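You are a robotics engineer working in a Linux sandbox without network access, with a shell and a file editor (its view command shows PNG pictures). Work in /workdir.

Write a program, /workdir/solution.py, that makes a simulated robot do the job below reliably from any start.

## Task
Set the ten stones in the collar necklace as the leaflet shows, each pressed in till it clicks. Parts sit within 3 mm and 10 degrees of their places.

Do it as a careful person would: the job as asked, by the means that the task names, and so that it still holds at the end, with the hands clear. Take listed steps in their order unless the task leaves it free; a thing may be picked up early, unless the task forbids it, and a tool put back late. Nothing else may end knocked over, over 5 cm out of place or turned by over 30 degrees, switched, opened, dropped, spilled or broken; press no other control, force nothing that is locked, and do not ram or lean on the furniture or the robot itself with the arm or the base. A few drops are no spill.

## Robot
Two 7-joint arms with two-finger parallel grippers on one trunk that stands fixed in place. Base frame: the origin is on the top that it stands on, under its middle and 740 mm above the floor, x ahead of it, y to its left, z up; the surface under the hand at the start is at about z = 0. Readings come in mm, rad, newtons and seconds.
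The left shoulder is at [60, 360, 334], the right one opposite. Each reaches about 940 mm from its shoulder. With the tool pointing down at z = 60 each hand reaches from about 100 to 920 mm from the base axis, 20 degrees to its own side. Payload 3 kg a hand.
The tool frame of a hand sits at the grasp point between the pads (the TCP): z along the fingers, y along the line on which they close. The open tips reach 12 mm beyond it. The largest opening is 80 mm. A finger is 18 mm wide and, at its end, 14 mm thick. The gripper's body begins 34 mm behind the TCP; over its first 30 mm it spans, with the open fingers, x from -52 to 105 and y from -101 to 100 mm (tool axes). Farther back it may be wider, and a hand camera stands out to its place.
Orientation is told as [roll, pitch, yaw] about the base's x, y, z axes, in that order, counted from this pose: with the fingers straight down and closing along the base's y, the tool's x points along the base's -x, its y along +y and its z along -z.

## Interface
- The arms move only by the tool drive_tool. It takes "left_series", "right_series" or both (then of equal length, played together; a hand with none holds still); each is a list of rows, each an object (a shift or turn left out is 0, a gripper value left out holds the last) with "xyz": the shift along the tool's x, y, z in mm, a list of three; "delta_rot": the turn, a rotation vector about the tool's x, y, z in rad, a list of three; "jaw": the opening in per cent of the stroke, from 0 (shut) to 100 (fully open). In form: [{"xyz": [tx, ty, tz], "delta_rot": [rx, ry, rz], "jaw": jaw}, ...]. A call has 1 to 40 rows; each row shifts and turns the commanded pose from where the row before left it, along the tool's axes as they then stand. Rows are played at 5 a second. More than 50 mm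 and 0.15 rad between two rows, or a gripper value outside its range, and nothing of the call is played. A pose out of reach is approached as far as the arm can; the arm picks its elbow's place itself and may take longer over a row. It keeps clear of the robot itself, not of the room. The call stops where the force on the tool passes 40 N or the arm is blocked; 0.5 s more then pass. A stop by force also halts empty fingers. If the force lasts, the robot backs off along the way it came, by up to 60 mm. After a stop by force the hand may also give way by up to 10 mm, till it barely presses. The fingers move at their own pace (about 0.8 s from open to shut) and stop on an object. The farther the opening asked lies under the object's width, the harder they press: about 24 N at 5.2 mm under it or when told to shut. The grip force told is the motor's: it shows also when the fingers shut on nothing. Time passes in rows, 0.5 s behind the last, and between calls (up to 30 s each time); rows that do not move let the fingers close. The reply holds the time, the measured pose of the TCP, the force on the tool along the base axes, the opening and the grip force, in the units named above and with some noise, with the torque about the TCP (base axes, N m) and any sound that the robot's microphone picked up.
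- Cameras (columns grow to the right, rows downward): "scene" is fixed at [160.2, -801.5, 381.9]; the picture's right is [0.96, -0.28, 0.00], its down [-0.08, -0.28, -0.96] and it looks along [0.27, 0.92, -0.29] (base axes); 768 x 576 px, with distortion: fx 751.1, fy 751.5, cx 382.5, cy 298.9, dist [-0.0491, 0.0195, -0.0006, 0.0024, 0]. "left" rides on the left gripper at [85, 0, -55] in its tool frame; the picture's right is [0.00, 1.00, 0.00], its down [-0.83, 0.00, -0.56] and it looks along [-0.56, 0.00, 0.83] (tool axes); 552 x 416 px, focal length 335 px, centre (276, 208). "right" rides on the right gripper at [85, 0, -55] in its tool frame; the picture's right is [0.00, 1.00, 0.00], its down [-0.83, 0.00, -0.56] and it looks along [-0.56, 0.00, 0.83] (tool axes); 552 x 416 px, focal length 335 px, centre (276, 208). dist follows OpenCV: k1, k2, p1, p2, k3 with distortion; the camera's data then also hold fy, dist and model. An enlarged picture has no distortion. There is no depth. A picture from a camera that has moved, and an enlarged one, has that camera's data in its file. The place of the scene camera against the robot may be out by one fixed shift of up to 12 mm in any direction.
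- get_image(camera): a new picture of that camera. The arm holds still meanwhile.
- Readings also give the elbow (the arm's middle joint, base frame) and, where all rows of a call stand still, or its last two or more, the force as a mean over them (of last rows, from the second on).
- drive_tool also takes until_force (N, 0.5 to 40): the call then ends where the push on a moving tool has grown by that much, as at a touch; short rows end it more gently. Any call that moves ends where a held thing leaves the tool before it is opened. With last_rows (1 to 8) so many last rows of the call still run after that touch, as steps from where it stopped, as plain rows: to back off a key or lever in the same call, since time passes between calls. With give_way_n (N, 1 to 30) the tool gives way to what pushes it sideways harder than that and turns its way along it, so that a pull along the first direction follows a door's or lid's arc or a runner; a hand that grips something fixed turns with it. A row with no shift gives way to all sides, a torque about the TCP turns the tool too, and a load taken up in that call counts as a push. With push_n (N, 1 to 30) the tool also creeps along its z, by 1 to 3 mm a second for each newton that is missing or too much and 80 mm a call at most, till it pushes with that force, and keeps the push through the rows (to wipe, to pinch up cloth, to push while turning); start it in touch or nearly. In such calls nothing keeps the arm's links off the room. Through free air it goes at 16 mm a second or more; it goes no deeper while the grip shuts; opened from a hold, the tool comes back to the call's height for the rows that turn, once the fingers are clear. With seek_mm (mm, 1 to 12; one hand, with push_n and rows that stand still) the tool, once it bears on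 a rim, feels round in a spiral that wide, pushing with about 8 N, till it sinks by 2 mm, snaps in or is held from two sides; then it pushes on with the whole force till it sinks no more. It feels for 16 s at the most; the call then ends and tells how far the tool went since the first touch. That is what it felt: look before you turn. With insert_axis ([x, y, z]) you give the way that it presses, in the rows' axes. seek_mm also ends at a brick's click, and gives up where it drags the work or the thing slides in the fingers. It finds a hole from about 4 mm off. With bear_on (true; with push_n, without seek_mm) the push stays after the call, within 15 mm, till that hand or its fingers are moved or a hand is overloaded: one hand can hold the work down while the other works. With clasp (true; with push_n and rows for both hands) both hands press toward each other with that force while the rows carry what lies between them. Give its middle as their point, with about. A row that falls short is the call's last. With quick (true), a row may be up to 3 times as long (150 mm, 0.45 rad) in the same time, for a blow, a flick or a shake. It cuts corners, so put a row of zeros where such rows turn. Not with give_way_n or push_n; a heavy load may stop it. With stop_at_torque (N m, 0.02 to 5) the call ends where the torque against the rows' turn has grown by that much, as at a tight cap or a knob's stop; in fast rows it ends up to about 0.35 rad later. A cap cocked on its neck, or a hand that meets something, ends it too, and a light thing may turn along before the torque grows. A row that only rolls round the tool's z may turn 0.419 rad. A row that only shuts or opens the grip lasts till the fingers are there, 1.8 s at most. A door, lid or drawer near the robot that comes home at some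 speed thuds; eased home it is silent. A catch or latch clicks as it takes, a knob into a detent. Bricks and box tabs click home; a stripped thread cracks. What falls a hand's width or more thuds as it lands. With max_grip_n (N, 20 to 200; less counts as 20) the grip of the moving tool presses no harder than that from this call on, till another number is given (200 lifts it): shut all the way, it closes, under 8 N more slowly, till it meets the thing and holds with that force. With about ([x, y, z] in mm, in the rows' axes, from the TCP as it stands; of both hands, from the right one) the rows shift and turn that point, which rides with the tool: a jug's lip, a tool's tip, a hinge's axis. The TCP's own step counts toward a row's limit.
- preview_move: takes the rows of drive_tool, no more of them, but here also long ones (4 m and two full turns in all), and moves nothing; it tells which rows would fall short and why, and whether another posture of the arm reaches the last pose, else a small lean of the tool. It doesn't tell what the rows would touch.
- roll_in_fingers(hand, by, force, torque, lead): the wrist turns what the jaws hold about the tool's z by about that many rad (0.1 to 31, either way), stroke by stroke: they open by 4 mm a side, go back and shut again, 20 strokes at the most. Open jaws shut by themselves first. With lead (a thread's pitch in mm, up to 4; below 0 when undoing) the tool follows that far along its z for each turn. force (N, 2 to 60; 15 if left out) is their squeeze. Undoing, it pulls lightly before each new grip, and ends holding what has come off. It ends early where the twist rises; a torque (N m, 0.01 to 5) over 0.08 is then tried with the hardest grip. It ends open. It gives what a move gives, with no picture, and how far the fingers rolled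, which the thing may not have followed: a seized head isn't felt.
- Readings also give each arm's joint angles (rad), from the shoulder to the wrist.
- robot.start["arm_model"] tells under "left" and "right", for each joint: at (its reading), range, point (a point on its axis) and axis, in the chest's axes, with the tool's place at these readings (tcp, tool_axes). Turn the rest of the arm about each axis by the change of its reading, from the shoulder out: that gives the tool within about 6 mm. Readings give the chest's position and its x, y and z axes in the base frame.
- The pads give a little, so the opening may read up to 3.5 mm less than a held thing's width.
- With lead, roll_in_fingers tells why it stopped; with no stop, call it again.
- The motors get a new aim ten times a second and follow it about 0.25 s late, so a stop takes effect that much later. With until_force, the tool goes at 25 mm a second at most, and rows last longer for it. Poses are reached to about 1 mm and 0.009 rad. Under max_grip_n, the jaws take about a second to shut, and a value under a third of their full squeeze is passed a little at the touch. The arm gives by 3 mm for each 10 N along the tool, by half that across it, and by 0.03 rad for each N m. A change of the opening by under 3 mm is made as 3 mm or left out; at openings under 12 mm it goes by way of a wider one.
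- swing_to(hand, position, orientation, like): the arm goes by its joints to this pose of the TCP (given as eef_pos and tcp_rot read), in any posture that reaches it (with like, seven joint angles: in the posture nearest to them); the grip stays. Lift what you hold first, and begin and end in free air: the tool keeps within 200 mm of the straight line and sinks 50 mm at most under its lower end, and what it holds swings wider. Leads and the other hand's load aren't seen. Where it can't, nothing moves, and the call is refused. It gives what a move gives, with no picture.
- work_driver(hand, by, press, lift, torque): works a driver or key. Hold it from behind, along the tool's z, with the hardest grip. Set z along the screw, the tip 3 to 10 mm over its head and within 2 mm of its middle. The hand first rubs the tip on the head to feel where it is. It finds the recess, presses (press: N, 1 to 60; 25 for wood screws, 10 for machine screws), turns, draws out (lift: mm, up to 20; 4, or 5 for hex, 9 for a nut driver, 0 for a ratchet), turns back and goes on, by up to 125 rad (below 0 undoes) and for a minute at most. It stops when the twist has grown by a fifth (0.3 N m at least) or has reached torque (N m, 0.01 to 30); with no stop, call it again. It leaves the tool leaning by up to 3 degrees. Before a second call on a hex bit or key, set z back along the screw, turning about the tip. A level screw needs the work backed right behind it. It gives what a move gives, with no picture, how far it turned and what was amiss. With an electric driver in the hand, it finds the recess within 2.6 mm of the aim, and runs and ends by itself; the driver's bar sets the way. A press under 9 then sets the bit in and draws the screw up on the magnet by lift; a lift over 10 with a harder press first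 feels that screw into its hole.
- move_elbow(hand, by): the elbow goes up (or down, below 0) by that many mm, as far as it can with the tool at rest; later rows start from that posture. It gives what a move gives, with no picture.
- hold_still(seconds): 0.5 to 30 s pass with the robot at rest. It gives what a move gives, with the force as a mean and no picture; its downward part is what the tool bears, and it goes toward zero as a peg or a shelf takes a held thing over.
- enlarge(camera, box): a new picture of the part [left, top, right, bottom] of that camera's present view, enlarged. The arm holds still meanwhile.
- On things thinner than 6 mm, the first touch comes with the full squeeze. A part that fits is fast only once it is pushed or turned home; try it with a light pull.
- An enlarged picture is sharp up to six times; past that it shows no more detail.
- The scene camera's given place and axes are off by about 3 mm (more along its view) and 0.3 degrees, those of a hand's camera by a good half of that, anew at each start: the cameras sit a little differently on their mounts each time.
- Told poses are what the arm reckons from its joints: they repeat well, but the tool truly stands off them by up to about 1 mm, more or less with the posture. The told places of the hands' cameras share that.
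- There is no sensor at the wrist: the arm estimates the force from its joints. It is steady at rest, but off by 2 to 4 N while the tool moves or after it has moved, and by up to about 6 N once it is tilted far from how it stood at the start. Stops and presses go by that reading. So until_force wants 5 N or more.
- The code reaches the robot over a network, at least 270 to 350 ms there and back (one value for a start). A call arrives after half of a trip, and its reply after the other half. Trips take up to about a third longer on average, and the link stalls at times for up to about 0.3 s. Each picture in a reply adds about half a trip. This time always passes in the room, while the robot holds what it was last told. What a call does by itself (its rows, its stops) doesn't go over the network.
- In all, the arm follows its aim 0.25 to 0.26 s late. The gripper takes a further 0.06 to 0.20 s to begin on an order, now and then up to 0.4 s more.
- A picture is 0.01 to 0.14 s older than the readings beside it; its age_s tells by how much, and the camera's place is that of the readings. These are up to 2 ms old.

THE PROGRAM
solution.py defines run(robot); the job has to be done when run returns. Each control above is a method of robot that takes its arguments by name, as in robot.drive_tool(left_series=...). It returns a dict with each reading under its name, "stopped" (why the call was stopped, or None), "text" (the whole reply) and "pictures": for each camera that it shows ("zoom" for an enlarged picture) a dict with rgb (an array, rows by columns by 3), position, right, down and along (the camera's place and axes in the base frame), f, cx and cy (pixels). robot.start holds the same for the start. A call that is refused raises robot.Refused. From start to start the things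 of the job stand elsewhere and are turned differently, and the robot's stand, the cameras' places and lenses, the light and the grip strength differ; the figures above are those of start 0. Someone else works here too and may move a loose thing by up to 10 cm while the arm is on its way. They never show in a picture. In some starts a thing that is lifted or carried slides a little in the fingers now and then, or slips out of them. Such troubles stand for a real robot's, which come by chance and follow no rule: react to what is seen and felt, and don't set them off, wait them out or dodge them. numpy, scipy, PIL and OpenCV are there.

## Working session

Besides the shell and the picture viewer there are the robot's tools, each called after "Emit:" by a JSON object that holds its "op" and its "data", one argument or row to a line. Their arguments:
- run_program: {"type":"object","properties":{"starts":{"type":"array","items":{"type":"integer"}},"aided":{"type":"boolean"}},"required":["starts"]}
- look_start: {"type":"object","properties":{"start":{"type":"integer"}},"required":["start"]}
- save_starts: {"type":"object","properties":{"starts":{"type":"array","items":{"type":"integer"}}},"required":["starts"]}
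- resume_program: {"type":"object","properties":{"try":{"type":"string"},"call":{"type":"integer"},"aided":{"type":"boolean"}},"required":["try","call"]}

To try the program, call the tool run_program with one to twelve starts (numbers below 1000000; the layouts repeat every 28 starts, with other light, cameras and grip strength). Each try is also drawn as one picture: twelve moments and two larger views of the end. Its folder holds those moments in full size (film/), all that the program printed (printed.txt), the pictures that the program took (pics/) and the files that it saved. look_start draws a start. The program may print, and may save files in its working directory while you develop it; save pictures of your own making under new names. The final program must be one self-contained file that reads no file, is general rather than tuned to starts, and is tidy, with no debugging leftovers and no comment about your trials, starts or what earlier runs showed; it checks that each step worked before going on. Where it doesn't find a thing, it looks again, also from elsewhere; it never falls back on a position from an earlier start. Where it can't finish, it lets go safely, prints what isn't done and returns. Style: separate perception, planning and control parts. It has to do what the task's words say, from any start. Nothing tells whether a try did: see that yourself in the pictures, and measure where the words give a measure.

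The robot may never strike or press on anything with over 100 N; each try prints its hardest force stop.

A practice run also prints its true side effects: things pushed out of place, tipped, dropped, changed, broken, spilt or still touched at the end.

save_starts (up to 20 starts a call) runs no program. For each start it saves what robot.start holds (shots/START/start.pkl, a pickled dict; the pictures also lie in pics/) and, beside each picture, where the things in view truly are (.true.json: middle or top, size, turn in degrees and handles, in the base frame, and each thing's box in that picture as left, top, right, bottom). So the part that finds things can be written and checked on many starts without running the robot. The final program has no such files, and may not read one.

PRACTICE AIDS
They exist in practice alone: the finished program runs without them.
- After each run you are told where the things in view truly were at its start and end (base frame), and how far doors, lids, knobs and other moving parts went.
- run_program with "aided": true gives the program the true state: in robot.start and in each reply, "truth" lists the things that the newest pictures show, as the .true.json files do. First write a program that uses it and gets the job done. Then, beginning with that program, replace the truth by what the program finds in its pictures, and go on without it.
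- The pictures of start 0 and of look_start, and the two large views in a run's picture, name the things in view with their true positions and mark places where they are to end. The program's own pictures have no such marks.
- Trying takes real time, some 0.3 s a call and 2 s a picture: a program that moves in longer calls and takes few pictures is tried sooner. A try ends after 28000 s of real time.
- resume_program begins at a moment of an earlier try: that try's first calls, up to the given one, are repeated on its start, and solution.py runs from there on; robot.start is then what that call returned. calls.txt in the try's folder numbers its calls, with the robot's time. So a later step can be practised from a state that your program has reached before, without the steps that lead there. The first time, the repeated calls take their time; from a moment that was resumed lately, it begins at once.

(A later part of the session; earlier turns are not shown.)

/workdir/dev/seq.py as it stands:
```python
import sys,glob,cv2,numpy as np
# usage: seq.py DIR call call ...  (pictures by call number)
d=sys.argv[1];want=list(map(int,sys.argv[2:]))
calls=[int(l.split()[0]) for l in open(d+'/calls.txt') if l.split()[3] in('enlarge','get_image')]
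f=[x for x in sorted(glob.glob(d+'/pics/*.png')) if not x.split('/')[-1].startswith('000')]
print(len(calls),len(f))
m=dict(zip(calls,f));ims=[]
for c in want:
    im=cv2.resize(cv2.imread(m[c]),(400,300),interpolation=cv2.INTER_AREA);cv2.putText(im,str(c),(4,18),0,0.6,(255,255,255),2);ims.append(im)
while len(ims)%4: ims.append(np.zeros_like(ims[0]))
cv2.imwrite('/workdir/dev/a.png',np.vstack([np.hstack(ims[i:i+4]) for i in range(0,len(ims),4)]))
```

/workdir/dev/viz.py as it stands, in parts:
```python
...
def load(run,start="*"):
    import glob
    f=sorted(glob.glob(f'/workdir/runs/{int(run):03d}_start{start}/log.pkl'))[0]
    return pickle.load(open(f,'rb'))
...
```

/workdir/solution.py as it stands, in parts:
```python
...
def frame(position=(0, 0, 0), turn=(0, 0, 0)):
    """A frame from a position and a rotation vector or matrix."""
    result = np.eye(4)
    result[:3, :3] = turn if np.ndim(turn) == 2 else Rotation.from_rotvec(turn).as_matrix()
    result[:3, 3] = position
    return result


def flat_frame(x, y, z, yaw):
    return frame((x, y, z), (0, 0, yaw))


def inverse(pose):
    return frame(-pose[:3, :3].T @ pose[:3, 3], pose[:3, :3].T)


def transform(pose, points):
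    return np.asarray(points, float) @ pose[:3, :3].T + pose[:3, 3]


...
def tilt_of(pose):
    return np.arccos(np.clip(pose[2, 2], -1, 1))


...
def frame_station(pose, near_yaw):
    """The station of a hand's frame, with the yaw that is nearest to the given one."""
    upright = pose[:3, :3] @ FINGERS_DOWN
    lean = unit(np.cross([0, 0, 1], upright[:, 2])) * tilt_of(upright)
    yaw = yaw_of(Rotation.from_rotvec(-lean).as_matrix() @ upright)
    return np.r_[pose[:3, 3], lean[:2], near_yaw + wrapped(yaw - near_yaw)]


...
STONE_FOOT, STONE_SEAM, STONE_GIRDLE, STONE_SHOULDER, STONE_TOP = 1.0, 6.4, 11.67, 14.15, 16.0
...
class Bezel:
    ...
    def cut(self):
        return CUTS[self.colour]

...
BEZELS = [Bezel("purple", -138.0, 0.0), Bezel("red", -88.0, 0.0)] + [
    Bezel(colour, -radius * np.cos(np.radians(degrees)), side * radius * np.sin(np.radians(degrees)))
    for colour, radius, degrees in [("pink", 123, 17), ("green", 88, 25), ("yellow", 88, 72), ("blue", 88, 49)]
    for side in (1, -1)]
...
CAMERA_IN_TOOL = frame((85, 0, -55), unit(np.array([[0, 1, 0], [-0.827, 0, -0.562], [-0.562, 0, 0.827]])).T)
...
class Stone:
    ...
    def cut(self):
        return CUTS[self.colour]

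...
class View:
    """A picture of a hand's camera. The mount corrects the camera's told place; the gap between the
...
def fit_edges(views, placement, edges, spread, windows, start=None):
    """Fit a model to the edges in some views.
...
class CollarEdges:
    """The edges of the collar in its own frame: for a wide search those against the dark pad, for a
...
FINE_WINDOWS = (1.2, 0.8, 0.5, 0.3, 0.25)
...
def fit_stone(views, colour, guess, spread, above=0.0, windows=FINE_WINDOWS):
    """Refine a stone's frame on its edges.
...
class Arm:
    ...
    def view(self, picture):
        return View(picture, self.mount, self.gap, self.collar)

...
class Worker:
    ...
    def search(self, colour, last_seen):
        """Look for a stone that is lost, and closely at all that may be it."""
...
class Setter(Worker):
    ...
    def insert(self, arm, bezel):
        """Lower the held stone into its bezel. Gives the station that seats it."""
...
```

View /workdir/dev/a.png

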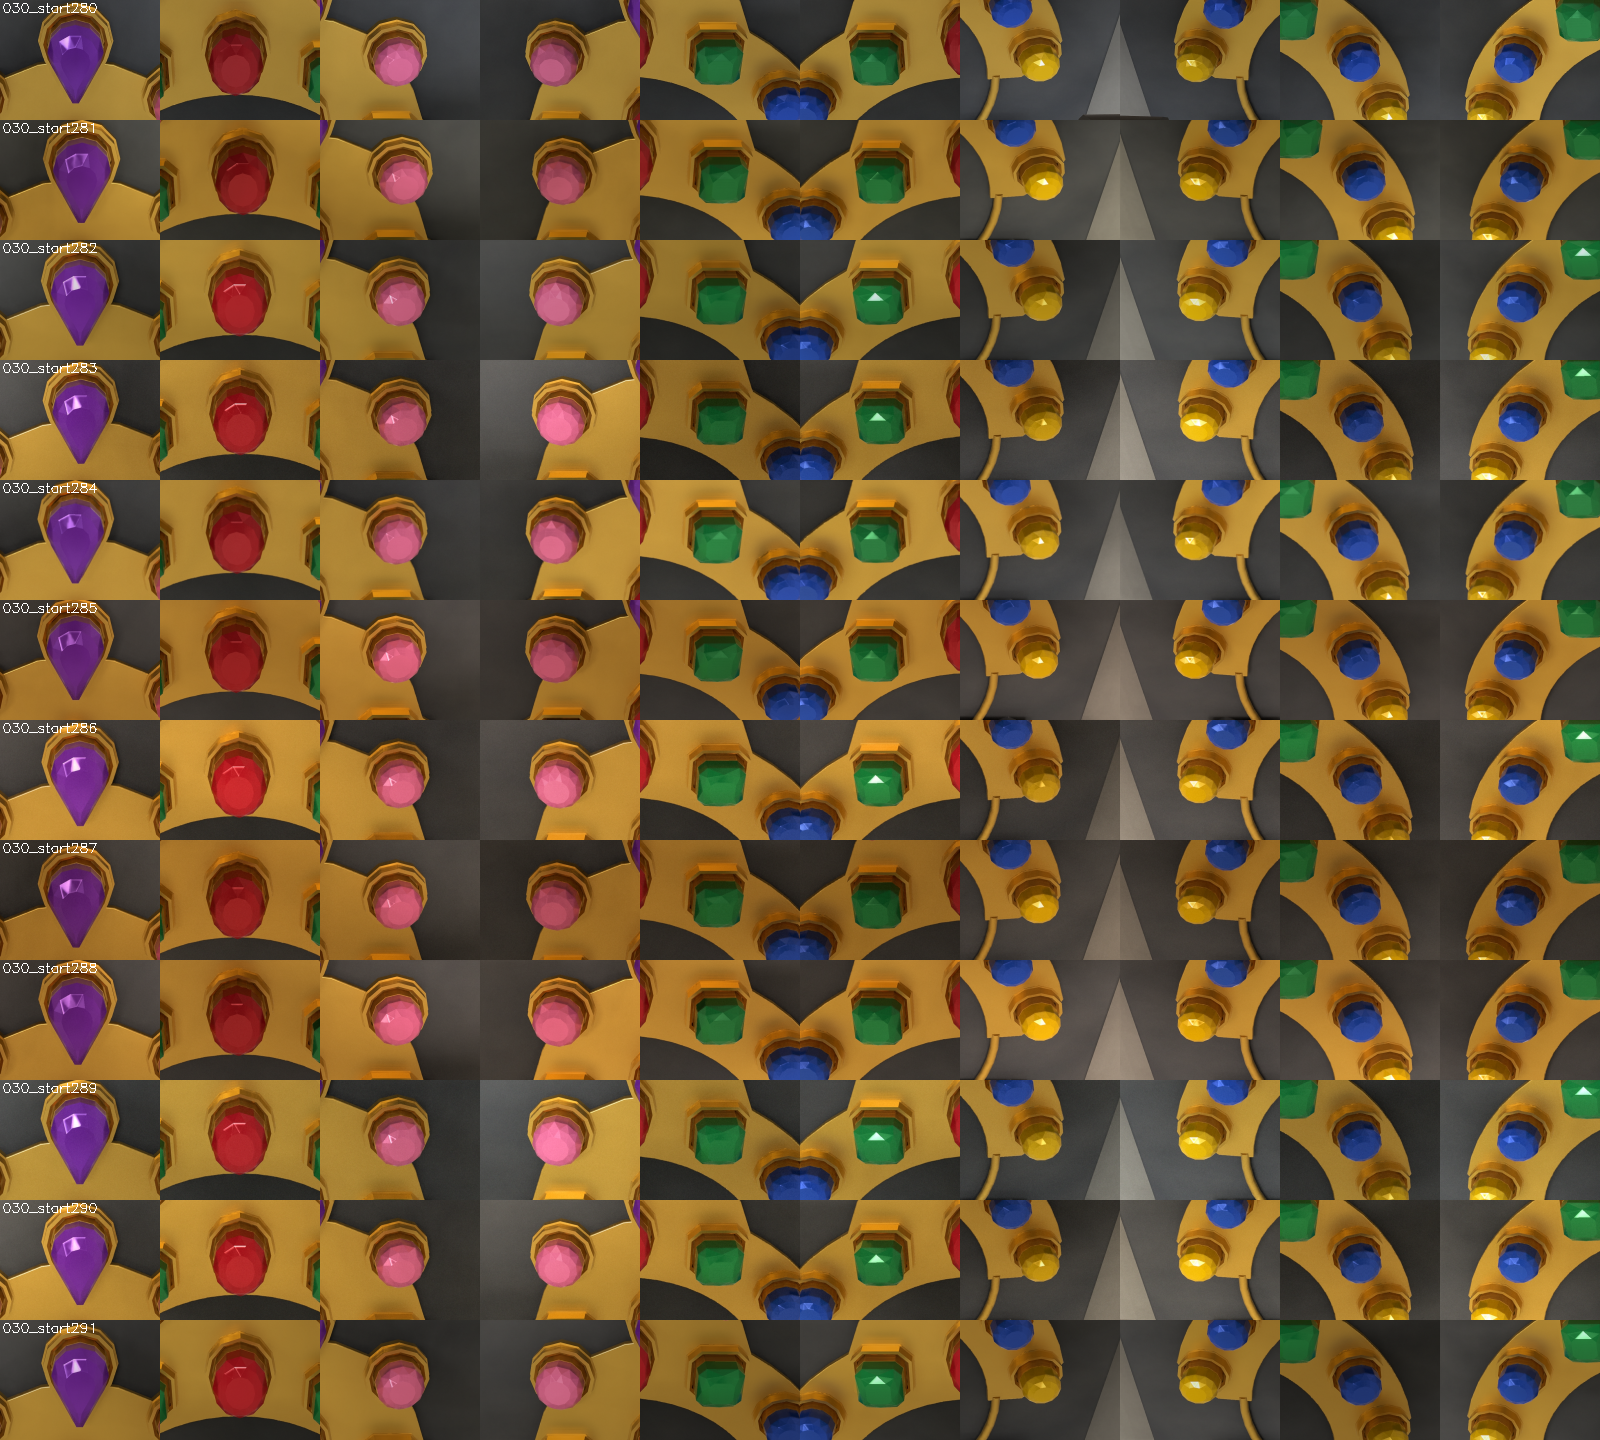

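```bash
cd /workdir; cat > dev/meas.py <<'EOF'
import sys,glob,json
sys.path.insert(0,'/workdir')
from solution import *
np.set_printoptions(suppress=True,linewidth=200)
def views(d):
    out=[]
    for f in sorted(glob.glob(d+'/pics/*.png'))[-10:]:
        j=json.load(open(f[:-3]+'json'));j['rgb']=cv2.imread(f)[...,::-1]
        out.append(View(j,np.eye(4),80,None))
    return out
def measure(d,x,y):
    V=views(d);col=flat_frame(x,y,0,0)
    def placement(c,view): return inverse(view.pose@frame(c[:3],c[3:]))@col
    c,share=fit_edges(V,placement,CollarEdges(BEZELS),[2.5]*3+[0.004]*3,(3,2,1.2,1.0,0.9))
    rows=[]
    for v,b in zip(V,BEZELS):
        v.pose=v.pose@frame(c[:3],c[3:]);seat=col@b.seat
        pose,score=fit_stone([v],b.colour,seat,[0.15,0.15,1.5,0.06,0.06,0.1],above=STONE_SEAM-0.1,windows=(2,)+FINE_WINDOWS)
        rows.append([transform(pose,b.cut.middle)[2],np.degrees(tilt_of(pose)),score])
    return np.array(rows)
if __name__=='__main__':
    for s,x,y in [(284,345,10),(285,345,10)]:
        print(s);print(measure(f'/workdir/runs/030_start{s}',x,y).T.round(1))
    d='/workdir/runs/030_start281'
    calls=[int(l.split()[0]) for l in open(d+'/calls.txt') if l.split()[3] in('enlarge','get_image')]
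    f=[x for x in sorted(glob.glob(d+'/pics/*.json')) if not x.split('/')[-1].startswith('000')]
    m=dict(zip(calls,f))
    for c in (391,408,413,428,433,450,463):
        j=json.load(open(m[c]));cam=frame(j['position'],Rotation.from_matrix(np.column_stack([j['right'],j['down'],j['along']])).as_matrix())
        print(c,m[c].split('/')[-1],frame_station(cam@inverse(CAMERA_IN_TOOL),0).round(2))
EOF
python3 dev/meas.py; python3 dev/seq.py runs/030_start281 391 407 408 413 427 428 433 450 451 462 463 468
```

```text
284
[[32.4 31.2 31.6 31.7 31.  31.2 31.5 31.4 31.3 31.3]
 [ 0.7  0.5  1.2  0.4  0.4  0.3  1.1  0.8  0.5  0.4]
 [ 0.7  0.8  0.7  0.9  0.8  0.8  0.9  0.9  0.9  1. ]]
285
[[31.8 31.4 31.7 31.7 31.3 31.3 31.5 31.4 31.4 31.4]
 [ 0.3  0.2  0.6  0.4  0.3  0.2  0.6  0.6  0.3  0.4]
 [ 0.8  0.8  0.7  0.8  0.7  0.8  0.9  0.9  0.9  0.9]]
391 434_zoom.json [367.53 -73.25  67.31   0.     0.01  -0.51]
408 455_right.json [164.29 265.64  42.04   0.14   0.37   2.78]
413 460_zoom.json [165.63 264.2   16.42   0.15   0.37   2.76]
428 476_right.json [383.04   8.45  65.01   0.    -0.     1.05]
433 481_zoom.json [384.5    7.07  38.91   0.    -0.     1.03]
450 499_zoom.json [309.7    9.28 195.05   0.    -0.    -0.  ]
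463 512_right.json [384.88   8.    65.61  -0.    -0.     0.63]
151 151
```

View /workdir/dev/a.png

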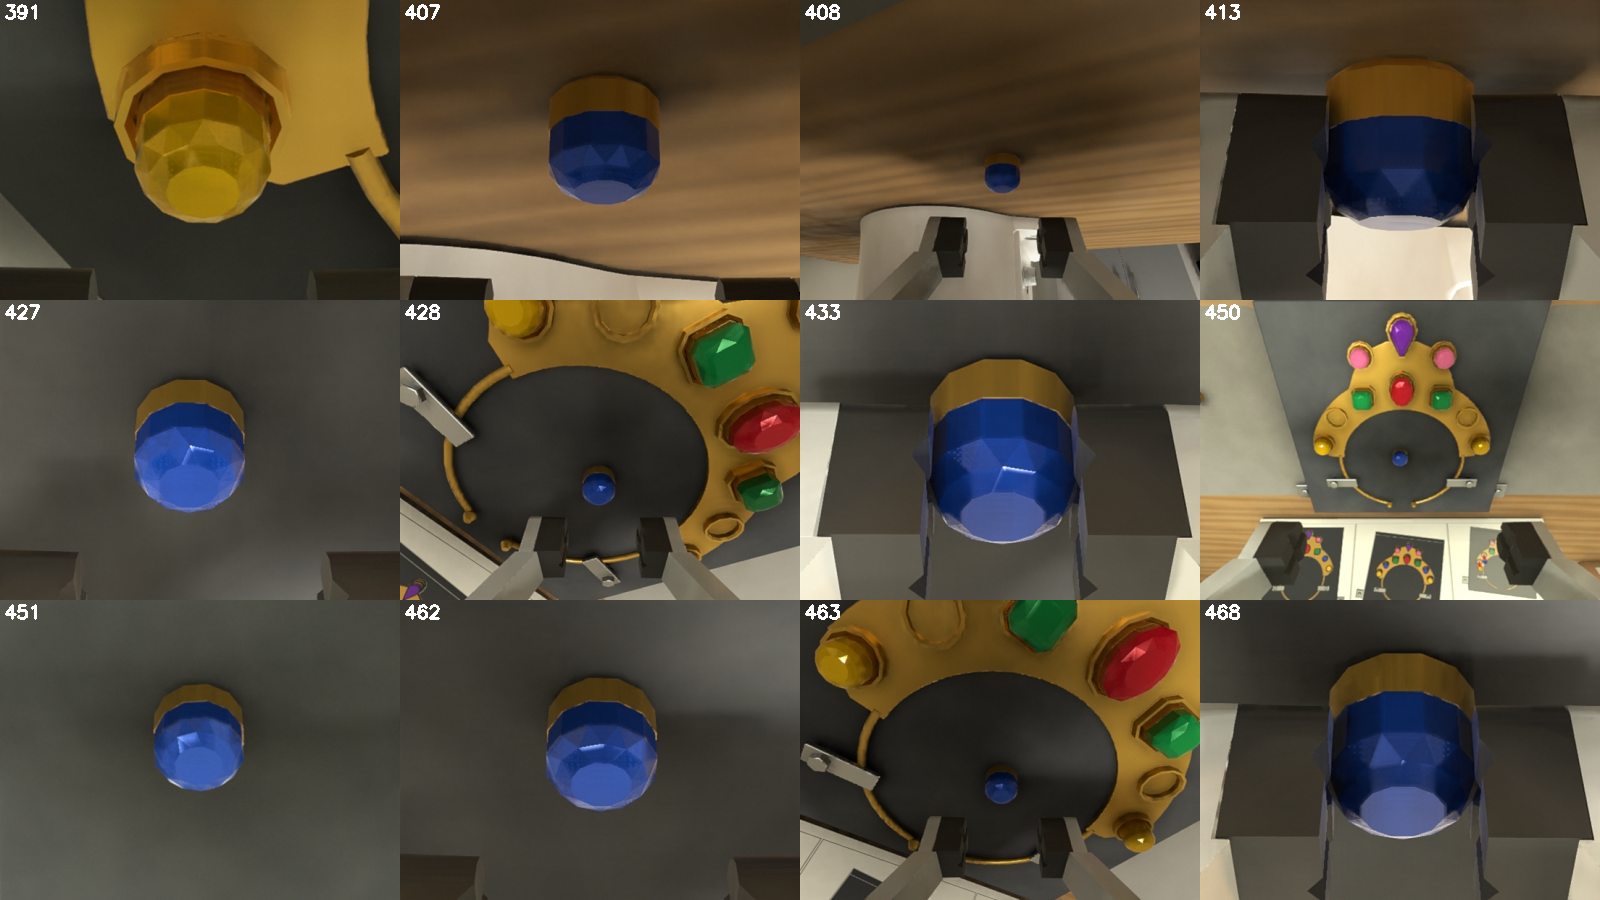

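```bash
cd /workdir; python3 - <<'EOF'
import pickle,glob,numpy as np,collections,sys
sys.path.insert(0,'/workdir')
import solution
seen=collections.defaultdict(list)
for f in sorted(glob.glob('runs/0*/log.pkl')):
    try: L=pickle.load(open(f,'rb'))
    except Exception as e: continue
    L=L['log'] if isinstance(L,dict) else L
    if not L or not any(e.get('truth') for e in L[:6]): continue
    for i,e in enumerate(L):
        w=e.get('who') or []
        if not e.get('truth') or not ('shows_seated' in w or 'looks_seated' in w or 'press_on_top' in w): continue
        p=e['pic'];
        # stone nearest the picture's middle ray
        h,wd=416,552
        best=None
        for t in e['truth']:
            if 'stone' not in t.get('name',''): continue
            m=np.array(t.get('middle'));d=m-np.array(p['position'])
            u=p['cx']+p['f']*(d@p['right'])/(d@p['along']);v=p['cy']+p['f']*(d@p['down'])/(d@p['along'])
            import cv2
            sz=cv2.imdecode(p['rgb'],1).shape if best is None else sz
            r=np.hypot(u-sz[1]/2,v-sz[0]/2)
            if best is None or r<best[0]: best=(r,t['name'],m)
        if best: seen['before press on top' if 'looks_seated' in w or w[-1]=='views_round' else 'after click', best[1]].append(float(best[2][2]))
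for k,v in sorted(seen.items()): print(k,sorted(collections.Counter(np.round(v,1)).items()))
EOF
grep -h "entry" runs/02[1-9]*/printed.txt | python3 -c "
import sys,re,numpy as np
v=[float(re.search(r'short (\S+)',l)[1]) for l in sys.stdin];print(len(v),np.percentile(v,[5,25,50,75,95]))"; grep -h "fallen [a-z]* [0-9] .* tilt [0-3]\.0" runs/02*/printed.txt | awk '{print $4,$5,$6,$7,$8,$9,$10,$11,$12}' | grep " 3[1-4]\.[0-9]*\]" | head
```

```text
187 [0.31 1.   1.31 1.52 1.75]
green 3 [316.5 98.7 32.3] tilt 0.0 0.78 
blue 3 [337.7 -5.8 32.2] tilt 0.0 0.79 Traceback (most recent call last):
  File "<stdin>", line 9, in <module>
  File "<stdin>", line 9, in <genexpr>
AttributeError: 'tuple' object has no attribute 'get'
```

```bash
cd /workdir; python3 - <<'EOF'
import pickle,glob,numpy as np,collections,sys,cv2
sys.path.insert(0,'/workdir')
import solution
seen=collections.defaultdict(list);shown=False
for f in sorted(glob.glob('runs/0*/log.pkl')):
    try: L=pickle.load(open(f,'rb'))
    except Exception as e: continue
    L=L['log'] if isinstance(L,dict) else L
    if not L or not isinstance(L[0],dict) or not any(e.get('truth') for e in L[:6]): continue
    for i,e in enumerate(L):
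        w=e.get('who') or []
        if not e.get('truth') or not ('shows_seated' in w or 'looks_seated' in w or 'press_on_top' in w or '<genexpr>' in w and 'views_round' in w): continue
        p=e['pic'];sz=cv2.imdecode(p['rgb'],1).shape
        T=e['truth'];T=T['things'] if isinstance(T,dict) and 'things' in T else T
        if not shown: print(T[0]);shown=True
        best=None
        for t in T:
            if 'stone' not in t.get('name',''): continue
            m=np.array(t.get('middle'));d=m-np.array(p['position'])
            u=p['cx']+p['f']*(d@p['right'])/(d@p['along']);v=p['cy']+p['f']*(d@p['down'])/(d@p['along'])
            r=np.hypot(u-sz[1]/2,v-sz[0]/2)
            if best is None or r<best[0]: best=(r,t['name'],m)
        if best: seen['after click' if 'shows_seated' in w else 'before press on top', best[1]].append(float(best[2][2]))
for k,v in sorted(seen.items()): print(k,sorted(collections.Counter(round(x,1) for x in v).items()))
EOF
```

```text
{'name': 'oval stone', 'centre': [173.0, -61.0, 8.0], 'size': [21.0, 28.0, 16.0], 'yaw': -142.0, 'tilt': 0, 'foot_top_z': [0.0, 16.0]}Traceback (most recent call last):
  File "<stdin>", line 19, in <module>
TypeError: unsupported operand type(s) for -: 'NoneType' and 'float'
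```

```bash
cd /workdir; python3 - <<'EOF'
import pickle,glob,numpy as np,collections,sys,cv2
sys.path.insert(0,'/workdir')
import solution
seen=collections.defaultdict(list)
for f in sorted(glob.glob('runs/0*/log.pkl')):
    try: L=pickle.load(open(f,'rb'))
    except Exception as e: continue
    L=L['log'] if isinstance(L,dict) else L
    if not L or not isinstance(L[0],dict) or not any(e.get('truth') for e in L[:6]): continue
    for i,e in enumerate(L):
        w=e.get('who') or []
        if not e.get('truth') or not ('shows_seated' in w or 'looks_seated' in w or 'press_on_top' in w or '<genexpr>' in w and 'views_round' in w): continue
        p=e['pic'];sz=cv2.imdecode(p['rgb'],1).shape
        best=None
        for t in e['truth']:
            if 'stone' not in t.get('name','') or 'centre' not in t: continue
            m=np.array(t['centre']);d=m-np.array(p['position'])
            u=p['cx']+p['f']*(d@p['right'])/(d@p['along']);v=p['cy']+p['f']*(d@p['down'])/(d@p['along'])
            r=np.hypot(u-sz[1]/2,v-sz[0]/2)
            if best is None or r<best[0]: best=(r,t['name'],m,t['tilt'])
        if best: seen['after click' if 'shows_seated' in w else 'before press on top', best[1]].append((float(best[2][2]),best[3]))
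for k,v in sorted(seen.items()): print(k,sorted(collections.Counter(v).items()))
EOF
```

```text
('after click', 'oval stone') [((31.0, 0), 18)]
('after click', 'pear stone') [((31.0, 0), 19)]
('after click', 'round stone') [((31.0, 0), 90), ((31.0, 178), 3)]
('after click', 'square stone') [((31.0, 0), 34)]
```

```bash
cd /workdir; cat > solution.py <<'EOF'
import numpy as np
def run(robot):
    def show(tag,r,pic=False):
        t=[x for x in (r.get('truth') or []) if 'pear' in x['name']]
        print(tag,r.get('left_eef_pos'),r.get('left_ft_force'),r.get('left_finger_gap'),r.get('heard',''),r.get('stopped') or '',t)
    def go(tag,dz,n,jaw=None):
        rows=[{"xyz":[0,0,dz/n]} for _ in range(n)]+[{"xyz":[0,0,0]}]*4
        if jaw is not None: rows[0]["jaw"]=jaw
        r=robot.drive_tool(left_series=rows);show(tag,r);return r
    show('start',robot.start)
    show('img',robot.get_image(camera='left'))
    go('down',24.5,5)
    go('shut',0,2,0)
    go('pull',-2.0,2)
    show('img',robot.get_image(camera='left'))
    go('back',2.0,2)
    go('press',6.5,4)
    go('press',3,2)
    go('unload',-9.5,3)
    go('open',0,2,33)
    go('up',-25,3)
    show('img',robot.get_image(camera='left'))
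EOF
sed -n '128,138p' runs/030_start284/calls.txt
```

```text
128 144.0 s enlarge
129 144.5 s enlarge
130 145.7 s drive_tool
131 146.7 s drive_tool
132 148.5 s drive_tool
133 150.3 s drive_tool
134 151.8 s drive_tool
135 153.6 s drive_tool
136 155.1 s drive_tool
137 155.4 s enlarge
138 156.9 s drive_tool
```

Emit:
{"op": "resume_program", "data": {
  "try": "030_start284",
  "call": 136,
  "aided": true
}}

```text
start 284: the program ran to its end; ended at 178 s after 12 calls; force stops 0; side effects: none; picture: runs/031_start284/film.png
truly, at the start (base frame, mm): oval stone middle [95.0, -45.0, 8.0], turned -48.0 degrees; pear stone middle [398.0, 287.0, 8.0], turned -54.0 degrees; square stone middle [68.0, 184.0, 8.0], turned -36.0 degrees; round stone middle [157.0, -144.0, 8.0], turned 52.0 degrees; round stone middle [473.0, 74.0, 8.0], turned 161.0 degrees; round stone middle [418.0, -223.0, 8.0], turned -108.0 degrees; square stone middle [378.0, -178.0, 8.0], turned 128.0 degrees; round stone middle [452.0, 232.0, 8.0], turned -37.0 degrees; round stone middle [296.0, -145.0, 8.0], turned 48.0 degrees; round stone middle [328.0, 203.0, 8.0], turned 51.0 degrees; leaflet middle [605.0, 54.0, 133.0], turned -89.0 degrees; sealed paste carton middle [640.0, 410.0, 45.0], turned -86.0 degrees
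truly, at the end (base frame, mm): oval stone middle [95.0, -45.0, 8.0], turned -48.0 degrees; pear stone middle [211.0, 10.0, 31.0], turned -91.0 degrees; square stone middle [68.0, 184.0, 8.0], turned -36.0 degrees; round stone middle [157.0, -144.0, 8.0], turned 52.0 degrees; round stone middle [473.0, 74.0, 8.0], turned 161.0 degrees; round stone middle [418.0, -223.0, 8.0], turned -108.0 degrees; square stone middle [378.0, -178.0, 8.0], turned 128.0 degrees; round stone middle [452.0, 232.0, 8.0], turned -37.0 degrees; round stone middle [296.0, -145.0, 8.0], turned 48.0 degrees; leaflet middle [605.0, 54.0, 133.0], turned -89.0 degrees
start [207.4, 10.4, 67.2] [-0.8, -0.3, 0.0] 23.2   [{'name': 'pear stone', 'centre': [211.0, 10.0, 32.0], 'size': [19.0, 28.0, 16.0], 'yaw': -91.0, 'tilt': 0, 'foot_top_z': [24.0, 40.0]}]
img None None None   [{'name': 'pear stone', 'centre': [211.0, 10.0, 32.0], 'size': [19.0, 28.0, 16.0], 'yaw': -91.0, 'tilt': 0, 'foot_top_z': [24.0, 40.0]}]
down [207.2, 10.7, 42.7] [-2.3, -1.4, 1.3] 23.2   [{'name': 'pear stone', 'centre': [211.0, 10.0, 32.0], 'size': [19.0, 28.0, 16.0], 'yaw': -91.0, 'tilt': 0, 'foot_top_z': [24.0, 40.0]}]
shut [207.1, 10.5, 42.7] [-2.6, -2.6, 1.6] 17.1   [{'name': 'pear stone', 'centre': [212.0, 11.0, 32.0], 'size': [19.0, 28.0, 16.0], 'yaw': -91.0, 'tilt': 0, 'foot_top_z': [24.0, 40.0]}]
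pull [207.2, 10.4, 44.5] [-3.1, -2.5, 0.1] 17.1   [{'name': 'pear stone', 'centre': [212.0, 10.0, 34.0], 'size': [19.0, 28.0, 16.0], 'yaw': -91.0, 'tilt': 0, 'foot_top_z': [26.0, 42.0]}]
img None None None   [{'name': 'pear stone', 'centre': [212.0, 10.0, 34.0], 'size': [19.0, 28.0, 16.0], 'yaw': -91.0, 'tilt': 0, 'foot_top_z': [26.0, 42.0]}]
back [207.3, 10.3, 42.8] [-3.0, -1.8, 1.2] 17.1   [{'name': 'pear stone', 'centre': [212.0, 10.0, 32.0], 'size': [19.0, 28.0, 16.0], 'yaw': -91.0, 'tilt': 0, 'foot_top_z': [25.0, 40.0]}]
press [206.9, 9.9, 41.5] [-3.5, 1.3, 20.1] 17.1 snap  [{'name': 'pear stone', 'centre': [211.0, 10.0, 31.0], 'size': [19.0, 28.0, 16.0], 'yaw': -91.0, 'tilt': 0, 'foot_top_z': [23.0, 39.0]}]
press [206.8, 9.9, 41.5] [-5.6, 4.2, 29.8] 17.1   [{'name': 'pear stone', 'centre': [211.0, 10.0, 31.0], 'size': [19.0, 28.0, 16.0], 'yaw': -91.0, 'tilt': 0, 'foot_top_z': [23.0, 39.0]}]
unload [206.9, 9.9, 41.5] [-2.3, -3.4, -1.6] 17.1   [{'name': 'pear stone', 'centre': [212.0, 10.0, 31.0], 'size': [19.0, 28.0, 16.0], 'yaw': -91.0, 'tilt': 0, 'foot_top_z': [23.0, 39.0]}]
open [207.1, 9.9, 43.4] [-3.0, -2.1, 2.5] 26.2   [{'name': 'pear stone', 'centre': [211.0, 10.0, 31.0], 'size': [19.0, 28.0, 16.0], 'yaw': -91.0, 'tilt': 0, 'foot_top_z': [23.0, 39.0]}]
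up [206.8, 10.2, 67.7] [-1.2, -0.8, -1.5] 26.2   [{'name': 'pear stone', 'centre': [211.0, 10.0, 31.0], 'size': [19.0, 28.0, 16.0], 'yaw': -91.0, 'tilt': 0, 'foot_top_z': [23.0, 39.0]}]
img None None None   [{'name': 'pear stone', 'centre': [211.0, 10.0, 31.0], 'size': [19.0, 28.0, 16.0], 'yaw': -91.0, 'tilt': 0, 'foot_top_z': [23.0, 39.0]}]
```

```bash
cd /workdir; cat > solution.py <<'EOF'
def run(robot):
    r=robot.start
    print({k:v for k,v in r.items() if k.startswith('left_') and 'joint' not in k or k in('heard','stopped','t')})
    print(r.get('text','')[:900])
    print([x for x in (r.get('truth') or []) if 'pear' in x['name']])
    print([x for x in robot.get_image(camera='left').get('truth') if 'pear' in x['name']])
EOF
cat runs/*/printed.txt | grep -o ">>.*" | sed 's/stopped in row.*measured one//; s/stopped in row.*tool got//' | sort | uniq -c | sort -rn | head -20
```

```text
    426 >>  snap
     73 >>  
      1 >> stopped (right hand): the force on the tool passed its limit at 55 N (the readings are from after the stop); the commanded pose is now the measured one 
      1 >> stopped (right hand): the force on the tool passed its limit at 48 N (the readings are from after the stop); the commanded pose is now the measured one 
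      1 >> stopped (right hand): the force on the tool passed its limit at 40 N (the readings are from after the stop); the commanded pose is now the measured one 
      1 >>  thud
```

Emit:
{"op": "resume_program", "data": {
  "try": "030_start284",
  "call": 133,
  "aided": true
}}

```text
start 284: the program ran to its end; ended at 151 s after 1 calls; force stops 0; side effects: co stone1 is still touched; picture: runs/032_start284/film.png
truly, at the start (base frame, mm): oval stone middle [95.0, -45.0, 8.0], turned -48.0 degrees; pear stone middle [398.0, 287.0, 8.0], turned -54.0 degrees; square stone middle [68.0, 184.0, 8.0], turned -36.0 degrees; round stone middle [157.0, -144.0, 8.0], turned 52.0 degrees; round stone middle [473.0, 74.0, 8.0], turned 161.0 degrees; round stone middle [418.0, -223.0, 8.0], turned -108.0 degrees; square stone middle [378.0, -178.0, 8.0], turned 128.0 degrees; round stone middle [452.0, 232.0, 8.0], turned -37.0 degrees; round stone middle [296.0, -145.0, 8.0], turned 48.0 degrees; round stone middle [328.0, 203.0, 8.0], turned 51.0 degrees; leaflet middle [605.0, 54.0, 133.0], turned -89.0 degrees; sealed paste carton middle [640.0, 410.0, 45.0], turned -86.0 degrees
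truly, at the end (base frame, mm): oval stone middle [95.0, -45.0, 8.0], turned -48.0 degrees; pear stone middle [211.0, 10.0, 31.0], turned -90.0 degrees; square stone middle [68.0, 184.0, 8.0], turned -36.0 degrees; round stone middle [157.0, -144.0, 8.0], turned 52.0 degrees; round stone middle [473.0, 74.0, 8.0], turned 161.0 degrees; round stone middle [418.0, -223.0, 8.0], turned -108.0 degrees; square stone middle [378.0, -178.0, 8.0], turned 128.0 degrees; round stone middle [452.0, 232.0, 8.0], turned -37.0 degrees; round stone middle [296.0, -145.0, 8.0], turned 48.0 degrees; leaflet middle [605.0, 54.0, 133.0], turned -89.0 degrees
{'stopped': None, 't': 150.3, 'left_eef_pos': [207.6, 9.9, 41.9], 'left_tcp_rot': [0.012, 0.003, -0.265], 'left_ft_force': [-4.0, 3.6, 17.6], 'left_wrist_torque': [0.21, -0.42, 0.12], 'left_finger_gap': 17.1, 'left_finger_force': 40.3, 'left_elbow': [163.1, 231.0, 616.0], 'heard': 'snap'}
t: 150.3
left_eef_pos: [207.6, 9.9, 41.9]
left_tcp_rot: [0.012, 0.003, -0.265]
left_ft_force: [-4.0, 3.6, 17.6]
left_wrist_torque: [0.21, -0.42, 0.12]
left_finger_gap: 17.1
left_finger_force: 40.3
left_joint angles: [0.738, 0.281, 0.314, 2.723, -0.524, 0.187, 1.295]
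left_elbow: [163.1, 231.0, 616.0]
right_eef_pos: [539.9, -360.0, 420.2]
right_tcp_rot: [0.0, 0.002, 0.002]
right_ft_force: [-0.2, 0.2, 0.1]
right_wrist_torque: [-0.24, -0.29, -0.07]
right_finger_gap: 80.2
right_finger_force: 0.0
right_joint angles: [0.01, -0.253, -0.01, 2.121, -0.002, 1.276, 0.0]
right_elbow: [60.9, -361.1, 661.0]
left joints allow a turn about the tool's z of: [5.411, -2.094]
chest position: [0.1, 0.1, 334.0]
chest axes: [[1.0, 0.0, 0.0001], [0.0, 1.0, 0.0], [-0.0001, 0.0, 1.0]]
heard: snap
[{'name': 'pear stone', 'centre': [211.0, 10.0, 31.0], 'size': [19.0, 28.0, 16.0], 'yaw': -90.0, 'tilt': 0, 'foot_top_z': [23.0, 39.0]}]
[{'name': 'pear stone', 'centre': [211.0, 10.0, 31.0], 'size': [19.0, 28.0, 16.0], 'yaw': -90.0, 'tilt': 0, 'foot_top_z': [23.0, 39.0]}]
```

Emit:
{"op": "resume_program", "data": {
  "try": "030_start284",
  "call": 134,
  "aided": true
}}

```text
start 284: the program ran to its end; ended at 152 s after 1 calls; force stops 0; side effects: co stone1 is still touched; picture: runs/033_start284/film.png
truly, at the start (base frame, mm): oval stone middle [95.0, -45.0, 8.0], turned -48.0 degrees; pear stone middle [398.0, 287.0, 8.0], turned -54.0 degrees; square stone middle [68.0, 184.0, 8.0], turned -36.0 degrees; round stone middle [157.0, -144.0, 8.0], turned 52.0 degrees; round stone middle [473.0, 74.0, 8.0], turned 161.0 degrees; round stone middle [418.0, -223.0, 8.0], turned -108.0 degrees; square stone middle [378.0, -178.0, 8.0], turned 128.0 degrees; round stone middle [452.0, 232.0, 8.0], turned -37.0 degrees; round stone middle [296.0, -145.0, 8.0], turned 48.0 degrees; round stone middle [328.0, 203.0, 8.0], turned 51.0 degrees; leaflet middle [605.0, 54.0, 133.0], turned -89.0 degrees; sealed paste carton middle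 [640.0, 410.0, 45.0], turned -86.0 degrees
truly, at the end (base frame, mm): oval stone middle [95.0, -45.0, 8.0], turned -48.0 degrees; pear stone middle [211.0, 10.0, 32.0], turned -91.0 degrees; square stone middle [68.0, 184.0, 8.0], turned -36.0 degrees; round stone middle [157.0, -144.0, 8.0], turned 52.0 degrees; round stone middle [473.0, 74.0, 8.0], turned 161.0 degrees; round stone middle [418.0, -223.0, 8.0], turned -108.0 degrees; square stone middle [378.0, -178.0, 8.0], turned 128.0 degrees; round stone middle [452.0, 232.0, 8.0], turned -37.0 degrees; round stone middle [296.0, -145.0, 8.0], turned 48.0 degrees; leaflet middle [605.0, 54.0, 133.0], turned -89.0 degrees
{'stopped': None, 't': 151.8, 'left_eef_pos': [207.4, 9.9, 43.5], 'left_tcp_rot': [0.012, 0.003, -0.274], 'left_ft_force': [-2.4, -1.8, 0.4], 'left_wrist_torque': [0.18, -0.39, 0.07], 'left_finger_gap': 17.1, 'left_finger_force': 40.3, 'left_elbow': [162.1, 233.0, 617.0], 'heard': 'pop'}
t: 151.8
left_eef_pos: [207.4, 9.9, 43.5]
left_tcp_rot: [0.012, 0.003, -0.274]
left_ft_force: [-2.4, -1.8, 0.4]
left_wrist_torque: [0.18, -0.39, 0.07]
left_finger_gap: 17.1
left_finger_force: 40.3
left_joint angles: [0.731, 0.276, 0.325, 2.726, -0.517, 0.19, 1.279]
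left_elbow: [162.1, 233.0, 617.0]
right_eef_pos: [539.9, -360.0, 420.2]
right_tcp_rot: [0.0, 0.002, 0.002]
right_ft_force: [-0.2, 0.1, -0.1]
right_wrist_torque: [-0.24, -0.28, -0.08]
right_finger_gap: 80.2
right_finger_force: 0.0
right_joint angles: [0.01, -0.253, -0.01, 2.121, -0.002, 1.276, 0.0]
right_elbow: [60.9, -361.1, 661.0]
left joints allow a turn about the tool's z of: [5.411, -2.094]
chest position: [0.1, 0.1, 334.0]
chest axes: [[1.0, 0.0, 0.0], [0.0, 1.0, 0.0], [0.0, 0.0, 1.0]]
heard: pop
[{'name': 'pear stone', 'centre': [211.0, 10.0, 33.0], 'size': [19.0, 28.0, 16.0], 'yaw': -91.0, 'tilt': 0, 'foot_top_z': [25.0, 40.0]}]
[{'name': 'pear stone', 'centre': [211.0, 10.0, 32.0], 'size': [19.0, 28.0, 16.0], 'yaw': -91.0, 'tilt': 0, 'foot_top_z': [24.0, 40.0]}]
```

Emit:
{"op": "resume_program", "data": {
  "try": "030_start284",
  "call": 135,
  "aided": true
}}

```text
start 284: the program ran to its end; ended at 154 s after 1 calls; force stops 0; side effects: none; picture: runs/034_start284/film.png
truly, at the start (base frame, mm): oval stone middle [95.0, -45.0, 8.0], turned -48.0 degrees; pear stone middle [398.0, 287.0, 8.0], turned -54.0 degrees; square stone middle [68.0, 184.0, 8.0], turned -36.0 degrees; round stone middle [157.0, -144.0, 8.0], turned 52.0 degrees; round stone middle [473.0, 74.0, 8.0], turned 161.0 degrees; round stone middle [418.0, -223.0, 8.0], turned -108.0 degrees; square stone middle [378.0, -178.0, 8.0], turned 128.0 degrees; round stone middle [452.0, 232.0, 8.0], turned -37.0 degrees; round stone middle [296.0, -145.0, 8.0], turned 48.0 degrees; round stone middle [328.0, 203.0, 8.0], turned 51.0 degrees; leaflet middle [605.0, 54.0, 133.0], turned -89.0 degrees; sealed paste carton middle [640.0, 410.0, 45.0], turned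 -86.0 degrees
truly, at the end (base frame, mm): oval stone middle [95.0, -45.0, 8.0], turned -48.0 degrees; pear stone middle [211.0, 10.0, 32.0], turned -91.0 degrees; square stone middle [68.0, 184.0, 8.0], turned -36.0 degrees; round stone middle [157.0, -144.0, 8.0], turned 52.0 degrees; round stone middle [473.0, 74.0, 8.0], turned 161.0 degrees; round stone middle [418.0, -223.0, 8.0], turned -108.0 degrees; square stone middle [378.0, -178.0, 8.0], turned 128.0 degrees; round stone middle [452.0, 232.0, 8.0], turned -37.0 degrees; round stone middle [296.0, -145.0, 8.0], turned 48.0 degrees; leaflet middle [605.0, 54.0, 133.0], turned -89.0 degrees
{'stopped': None, 't': 153.6, 'left_eef_pos': [207.4, 10.0, 42.0], 'left_tcp_rot': [0.012, 0.003, -0.274], 'left_ft_force': [-2.3, -2.6, 1.2], 'left_mean force': [-2.2, -2.55, 1.77], 'left_wrist_torque': [0.18, -0.35, 0.06], 'left_finger_gap': 23.2, 'left_finger_force': 0.0, 'left_elbow': [162.9, 232.0, 616.0]}
t: 153.6
left_eef_pos: [207.4, 10.0, 42.0]
left_tcp_rot: [0.012, 0.003, -0.274]
left_ft_force: [-2.3, -2.6, 1.2]
left_mean force: [-2.2, -2.55, 1.77]
left_wrist_torque: [0.18, -0.35, 0.06]
left_finger_gap: 23.2
left_finger_force: 0.0
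left_joint angles: [0.737, 0.281, 0.318, 2.724, -0.524, 0.187, 1.285]
left_elbow: [162.9, 232.0, 616.0]
right_eef_pos: [540.0, -360.1, 420.2]
right_tcp_rot: [0.0, 0.002, 0.002]
right_ft_force: [-0.3, 0.2, 0.1]
right_mean force: [-0.25, 0.18, 0.1]
right_wrist_torque: [-0.25, -0.3, -0.08]
right_finger_gap: 80.2
right_finger_force: 0.0
right_joint angles: [0.01, -0.253, -0.01, 2.121, -0.002, 1.276, 0.0]
right_elbow: [61.0, -361.0, 660.8]
left joints allow a turn about the tool's z of: [5.411, -2.094]
chest position: [0.1, 0.1, 334.0]
chest axes: [[1.0, 0.0, 0.0], [0.0, 1.0, 0.0], [0.0, 0.0, 1.0]]
[{'name': 'pear stone', 'centre': [211.0, 10.0, 32.0], 'size': [19.0, 28.0, 16.0], 'yaw': -91.0, 'tilt': 0, 'foot_top_z': [24.0, 40.0]}]
[{'name': 'pear stone', 'centre': [211.0, 10.0, 32.0], 'size': [19.0, 28.0, 16.0], 'yaw': -91.0, 'tilt': 0, 'foot_top_z': [24.0, 40.0]}]
```

Emit:
{"op": "resume_program", "data": {
  "try": "030_start284",
  "call": 132,
  "aided": true
}}

```text
start 284: the program ran to its end; ended at 149 s after 1 calls; force stops 0; side effects: co stone1 is still touched; picture: runs/035_start284/film.png
truly, at the start (base frame, mm): oval stone middle [95.0, -45.0, 8.0], turned -48.0 degrees; pear stone middle [398.0, 287.0, 8.0], turned -54.0 degrees; square stone middle [68.0, 184.0, 8.0], turned -36.0 degrees; round stone middle [157.0, -144.0, 8.0], turned 52.0 degrees; round stone middle [473.0, 74.0, 8.0], turned 161.0 degrees; round stone middle [418.0, -223.0, 8.0], turned -108.0 degrees; square stone middle [378.0, -178.0, 8.0], turned 128.0 degrees; round stone middle [452.0, 232.0, 8.0], turned -37.0 degrees; round stone middle [296.0, -145.0, 8.0], turned 48.0 degrees; round stone middle [328.0, 203.0, 8.0], turned 51.0 degrees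; leaflet middle [605.0, 54.0, 133.0], turned -89.0 degrees; sealed paste carton middle [640.0, 410.0, 45.0], turned -86.0 degrees
truly, at the end (base frame, mm): oval stone middle [95.0, -45.0, 8.0], turned -48.0 degrees; pear stone middle [211.0, 10.0, 32.0], turned -90.0 degrees; square stone middle [68.0, 184.0, 8.0], turned -36.0 degrees; round stone middle [157.0, -144.0, 8.0], turned 52.0 degrees; round stone middle [473.0, 74.0, 8.0], turned 161.0 degrees; round stone middle [418.0, -223.0, 8.0], turned -108.0 degrees; square stone middle [378.0, -178.0, 8.0], turned 128.0 degrees; round stone middle [452.0, 232.0, 8.0], turned -37.0 degrees; round stone middle [296.0, -145.0, 8.0], turned 48.0 degrees; leaflet middle [605.0, 54.0, 133.0], turned -89.0 degrees
{'stopped': None, 't': 148.5, 'left_eef_pos': [207.5, 10.0, 43.0], 'left_tcp_rot': [0.012, 0.003, -0.267], 'left_ft_force': [-1.8, -0.5, 4.9], 'left_wrist_torque': [0.22, -0.45, 0.17], 'left_finger_gap': 17.1, 'left_finger_force': 40.3, 'left_elbow': [163.1, 232.0, 617.0]}
t: 148.5
left_eef_pos: [207.5, 10.0, 43.0]
left_tcp_rot: [0.012, 0.003, -0.267]
left_ft_force: [-1.8, -0.5, 4.9]
left_wrist_torque: [0.22, -0.45, 0.17]
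left_finger_gap: 17.1
left_finger_force: 40.3
left_joint angles: [0.731, 0.278, 0.323, 2.724, -0.517, 0.188, 1.286]
left_elbow: [163.1, 232.0, 617.0]
right_eef_pos: [539.9, -360.1, 420.2]
right_tcp_rot: [0.0, 0.002, 0.002]
right_ft_force: [-0.2, 0.2, 0.1]
right_wrist_torque: [-0.28, -0.29, -0.09]
right_finger_gap: 80.2
right_finger_force: 0.0
right_joint angles: [0.01, -0.253, -0.01, 2.121, -0.002, 1.276, 0.0]
right_elbow: [60.9, -361.1, 661.0]
left joints allow a turn about the tool's z of: [5.411, -2.094]
chest position: [0.1, 0.1, 334.0]
chest axes: [[1.0, 0.0, 0.0], [0.0, 1.0, 0.0], [0.0, 0.0, 1.0]]
[{'name': 'pear stone', 'centre': [211.0, 10.0, 32.0], 'size': [19.0, 28.0, 16.0], 'yaw': -90.0, 'tilt': 0, 'foot_top_z': [24.0, 40.0]}]
[{'name': 'pear stone', 'centre': [211.0, 10.0, 32.0], 'size': [19.0, 28.0, 16.0], 'yaw': -90.0, 'tilt': 0, 'foot_top_z': [24.0, 40.0]}]
```

```bash
cd /workdir; cat > solution.py <<'EOF'
def run(robot):
    def go(tag,dz,n,jaw=None,still=1):
        rows=[{"xyz":[0,0,dz/n]} for _ in range(n)]+[{"xyz":[0,0,0]}]*still
        if jaw is not None: rows[0]["jaw"]=jaw
        r=robot.drive_tool(left_series=rows)
        print(tag,dz,r['left_eef_pos'],r['left_ft_force'],r['left_finger_gap'],r.get('heard',''),r.get('stopped') or '')
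    def look(): print([x['centre'] for x in robot.get_image(camera='left')['truth'] if 'pear' in x['name']])
    go('unload',-3.0,2)
    go('open',0,3,29.5)
    go('up',-25,3);look()
    go('down',22.5,5,still=4)
    go('shut',0,4,0)
    for k in range(6): go('pull',-0.7,1,still=3)
    look()
EOF
```

```text
(no output)
```

Emit:
{"op": "resume_program", "data": {
  "try": "030_start284",
  "call": 133,
  "aided": true
}}

```text
start 284: the program ran to its end; ended at 173 s after 13 calls; force stops 0; side effects: co stone1 is still touched; picture: runs/036_start284/film.png
truly, at the start (base frame, mm): oval stone middle [95.0, -45.0, 8.0], turned -48.0 degrees; pear stone middle [398.0, 287.0, 8.0], turned -54.0 degrees; square stone middle [68.0, 184.0, 8.0], turned -36.0 degrees; round stone middle [157.0, -144.0, 8.0], turned 52.0 degrees; round stone middle [473.0, 74.0, 8.0], turned 161.0 degrees; round stone middle [418.0, -223.0, 8.0], turned -108.0 degrees; square stone middle [378.0, -178.0, 8.0], turned 128.0 degrees; round stone middle [452.0, 232.0, 8.0], turned -37.0 degrees; round stone middle [296.0, -145.0, 8.0], turned 48.0 degrees; round stone middle [328.0, 203.0, 8.0], turned 51.0 degrees; leaflet middle [605.0, 54.0, 133.0], turned -89.0 degrees; sealed paste carton middle [640.0, 410.0, 45.0], turned -86.0 degrees
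truly, at the end (base frame, mm): oval stone middle [95.0, -45.0, 8.0], turned -48.0 degrees; pear stone middle [212.0, 10.0, 35.0], turned -90.0 degrees; square stone middle [68.0, 184.0, 8.0], turned -36.0 degrees; round stone middle [157.0, -144.0, 8.0], turned 52.0 degrees; round stone middle [473.0, 74.0, 8.0], turned 161.0 degrees; round stone middle [418.0, -223.0, 8.0], turned -108.0 degrees; square stone middle [378.0, -178.0, 8.0], turned 128.0 degrees; round stone middle [452.0, 232.0, 8.0], turned -37.0 degrees; round stone middle [296.0, -145.0, 8.0], turned 48.0 degrees; leaflet middle [605.0, 54.0, 133.0], turned -89.0 degrees
unload -3.0 [207.6, 9.9, 41.9] [-2.7, 0.9, 7.7] 17.1  
open 0 [207.6, 9.9, 41.8] [-2.4, -1.1, 0.1] 23.2  
up -25 [206.8, 10.1, 63.9] [-2.0, -1.5, 1.3] 23.2  
[[211.0, 10.0, 31.0]]
down 22.5 [206.7, 10.1, 41.9] [-2.3, -2.3, 0.8] 23.2  
shut 0 [206.7, 10.0, 41.9] [-2.5, -2.5, 0.5] 17.1  
pull -0.7 [206.7, 10.0, 41.9] [-2.3, -3.5, -2.9] 17.1  
pull -0.7 [206.7, 10.0, 41.9] [-2.6, -2.9, -3.6] 17.1  
pull -0.7 [206.7, 10.0, 41.9] [-2.5, -3.4, -7.2] 17.1  
pull -0.7 [206.9, 10.2, 44.7] [-1.6, -1.3, 0.7] 17.1 pop 
pull -0.7 [206.7, 10.1, 45.5] [-1.8, -1.4, 0.5] 17.1  
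pull -0.7 [206.7, 10.1, 45.5] [-1.6, -1.3, 0.5] 17.1  
[[212.0, 10.0, 35.0]]
```

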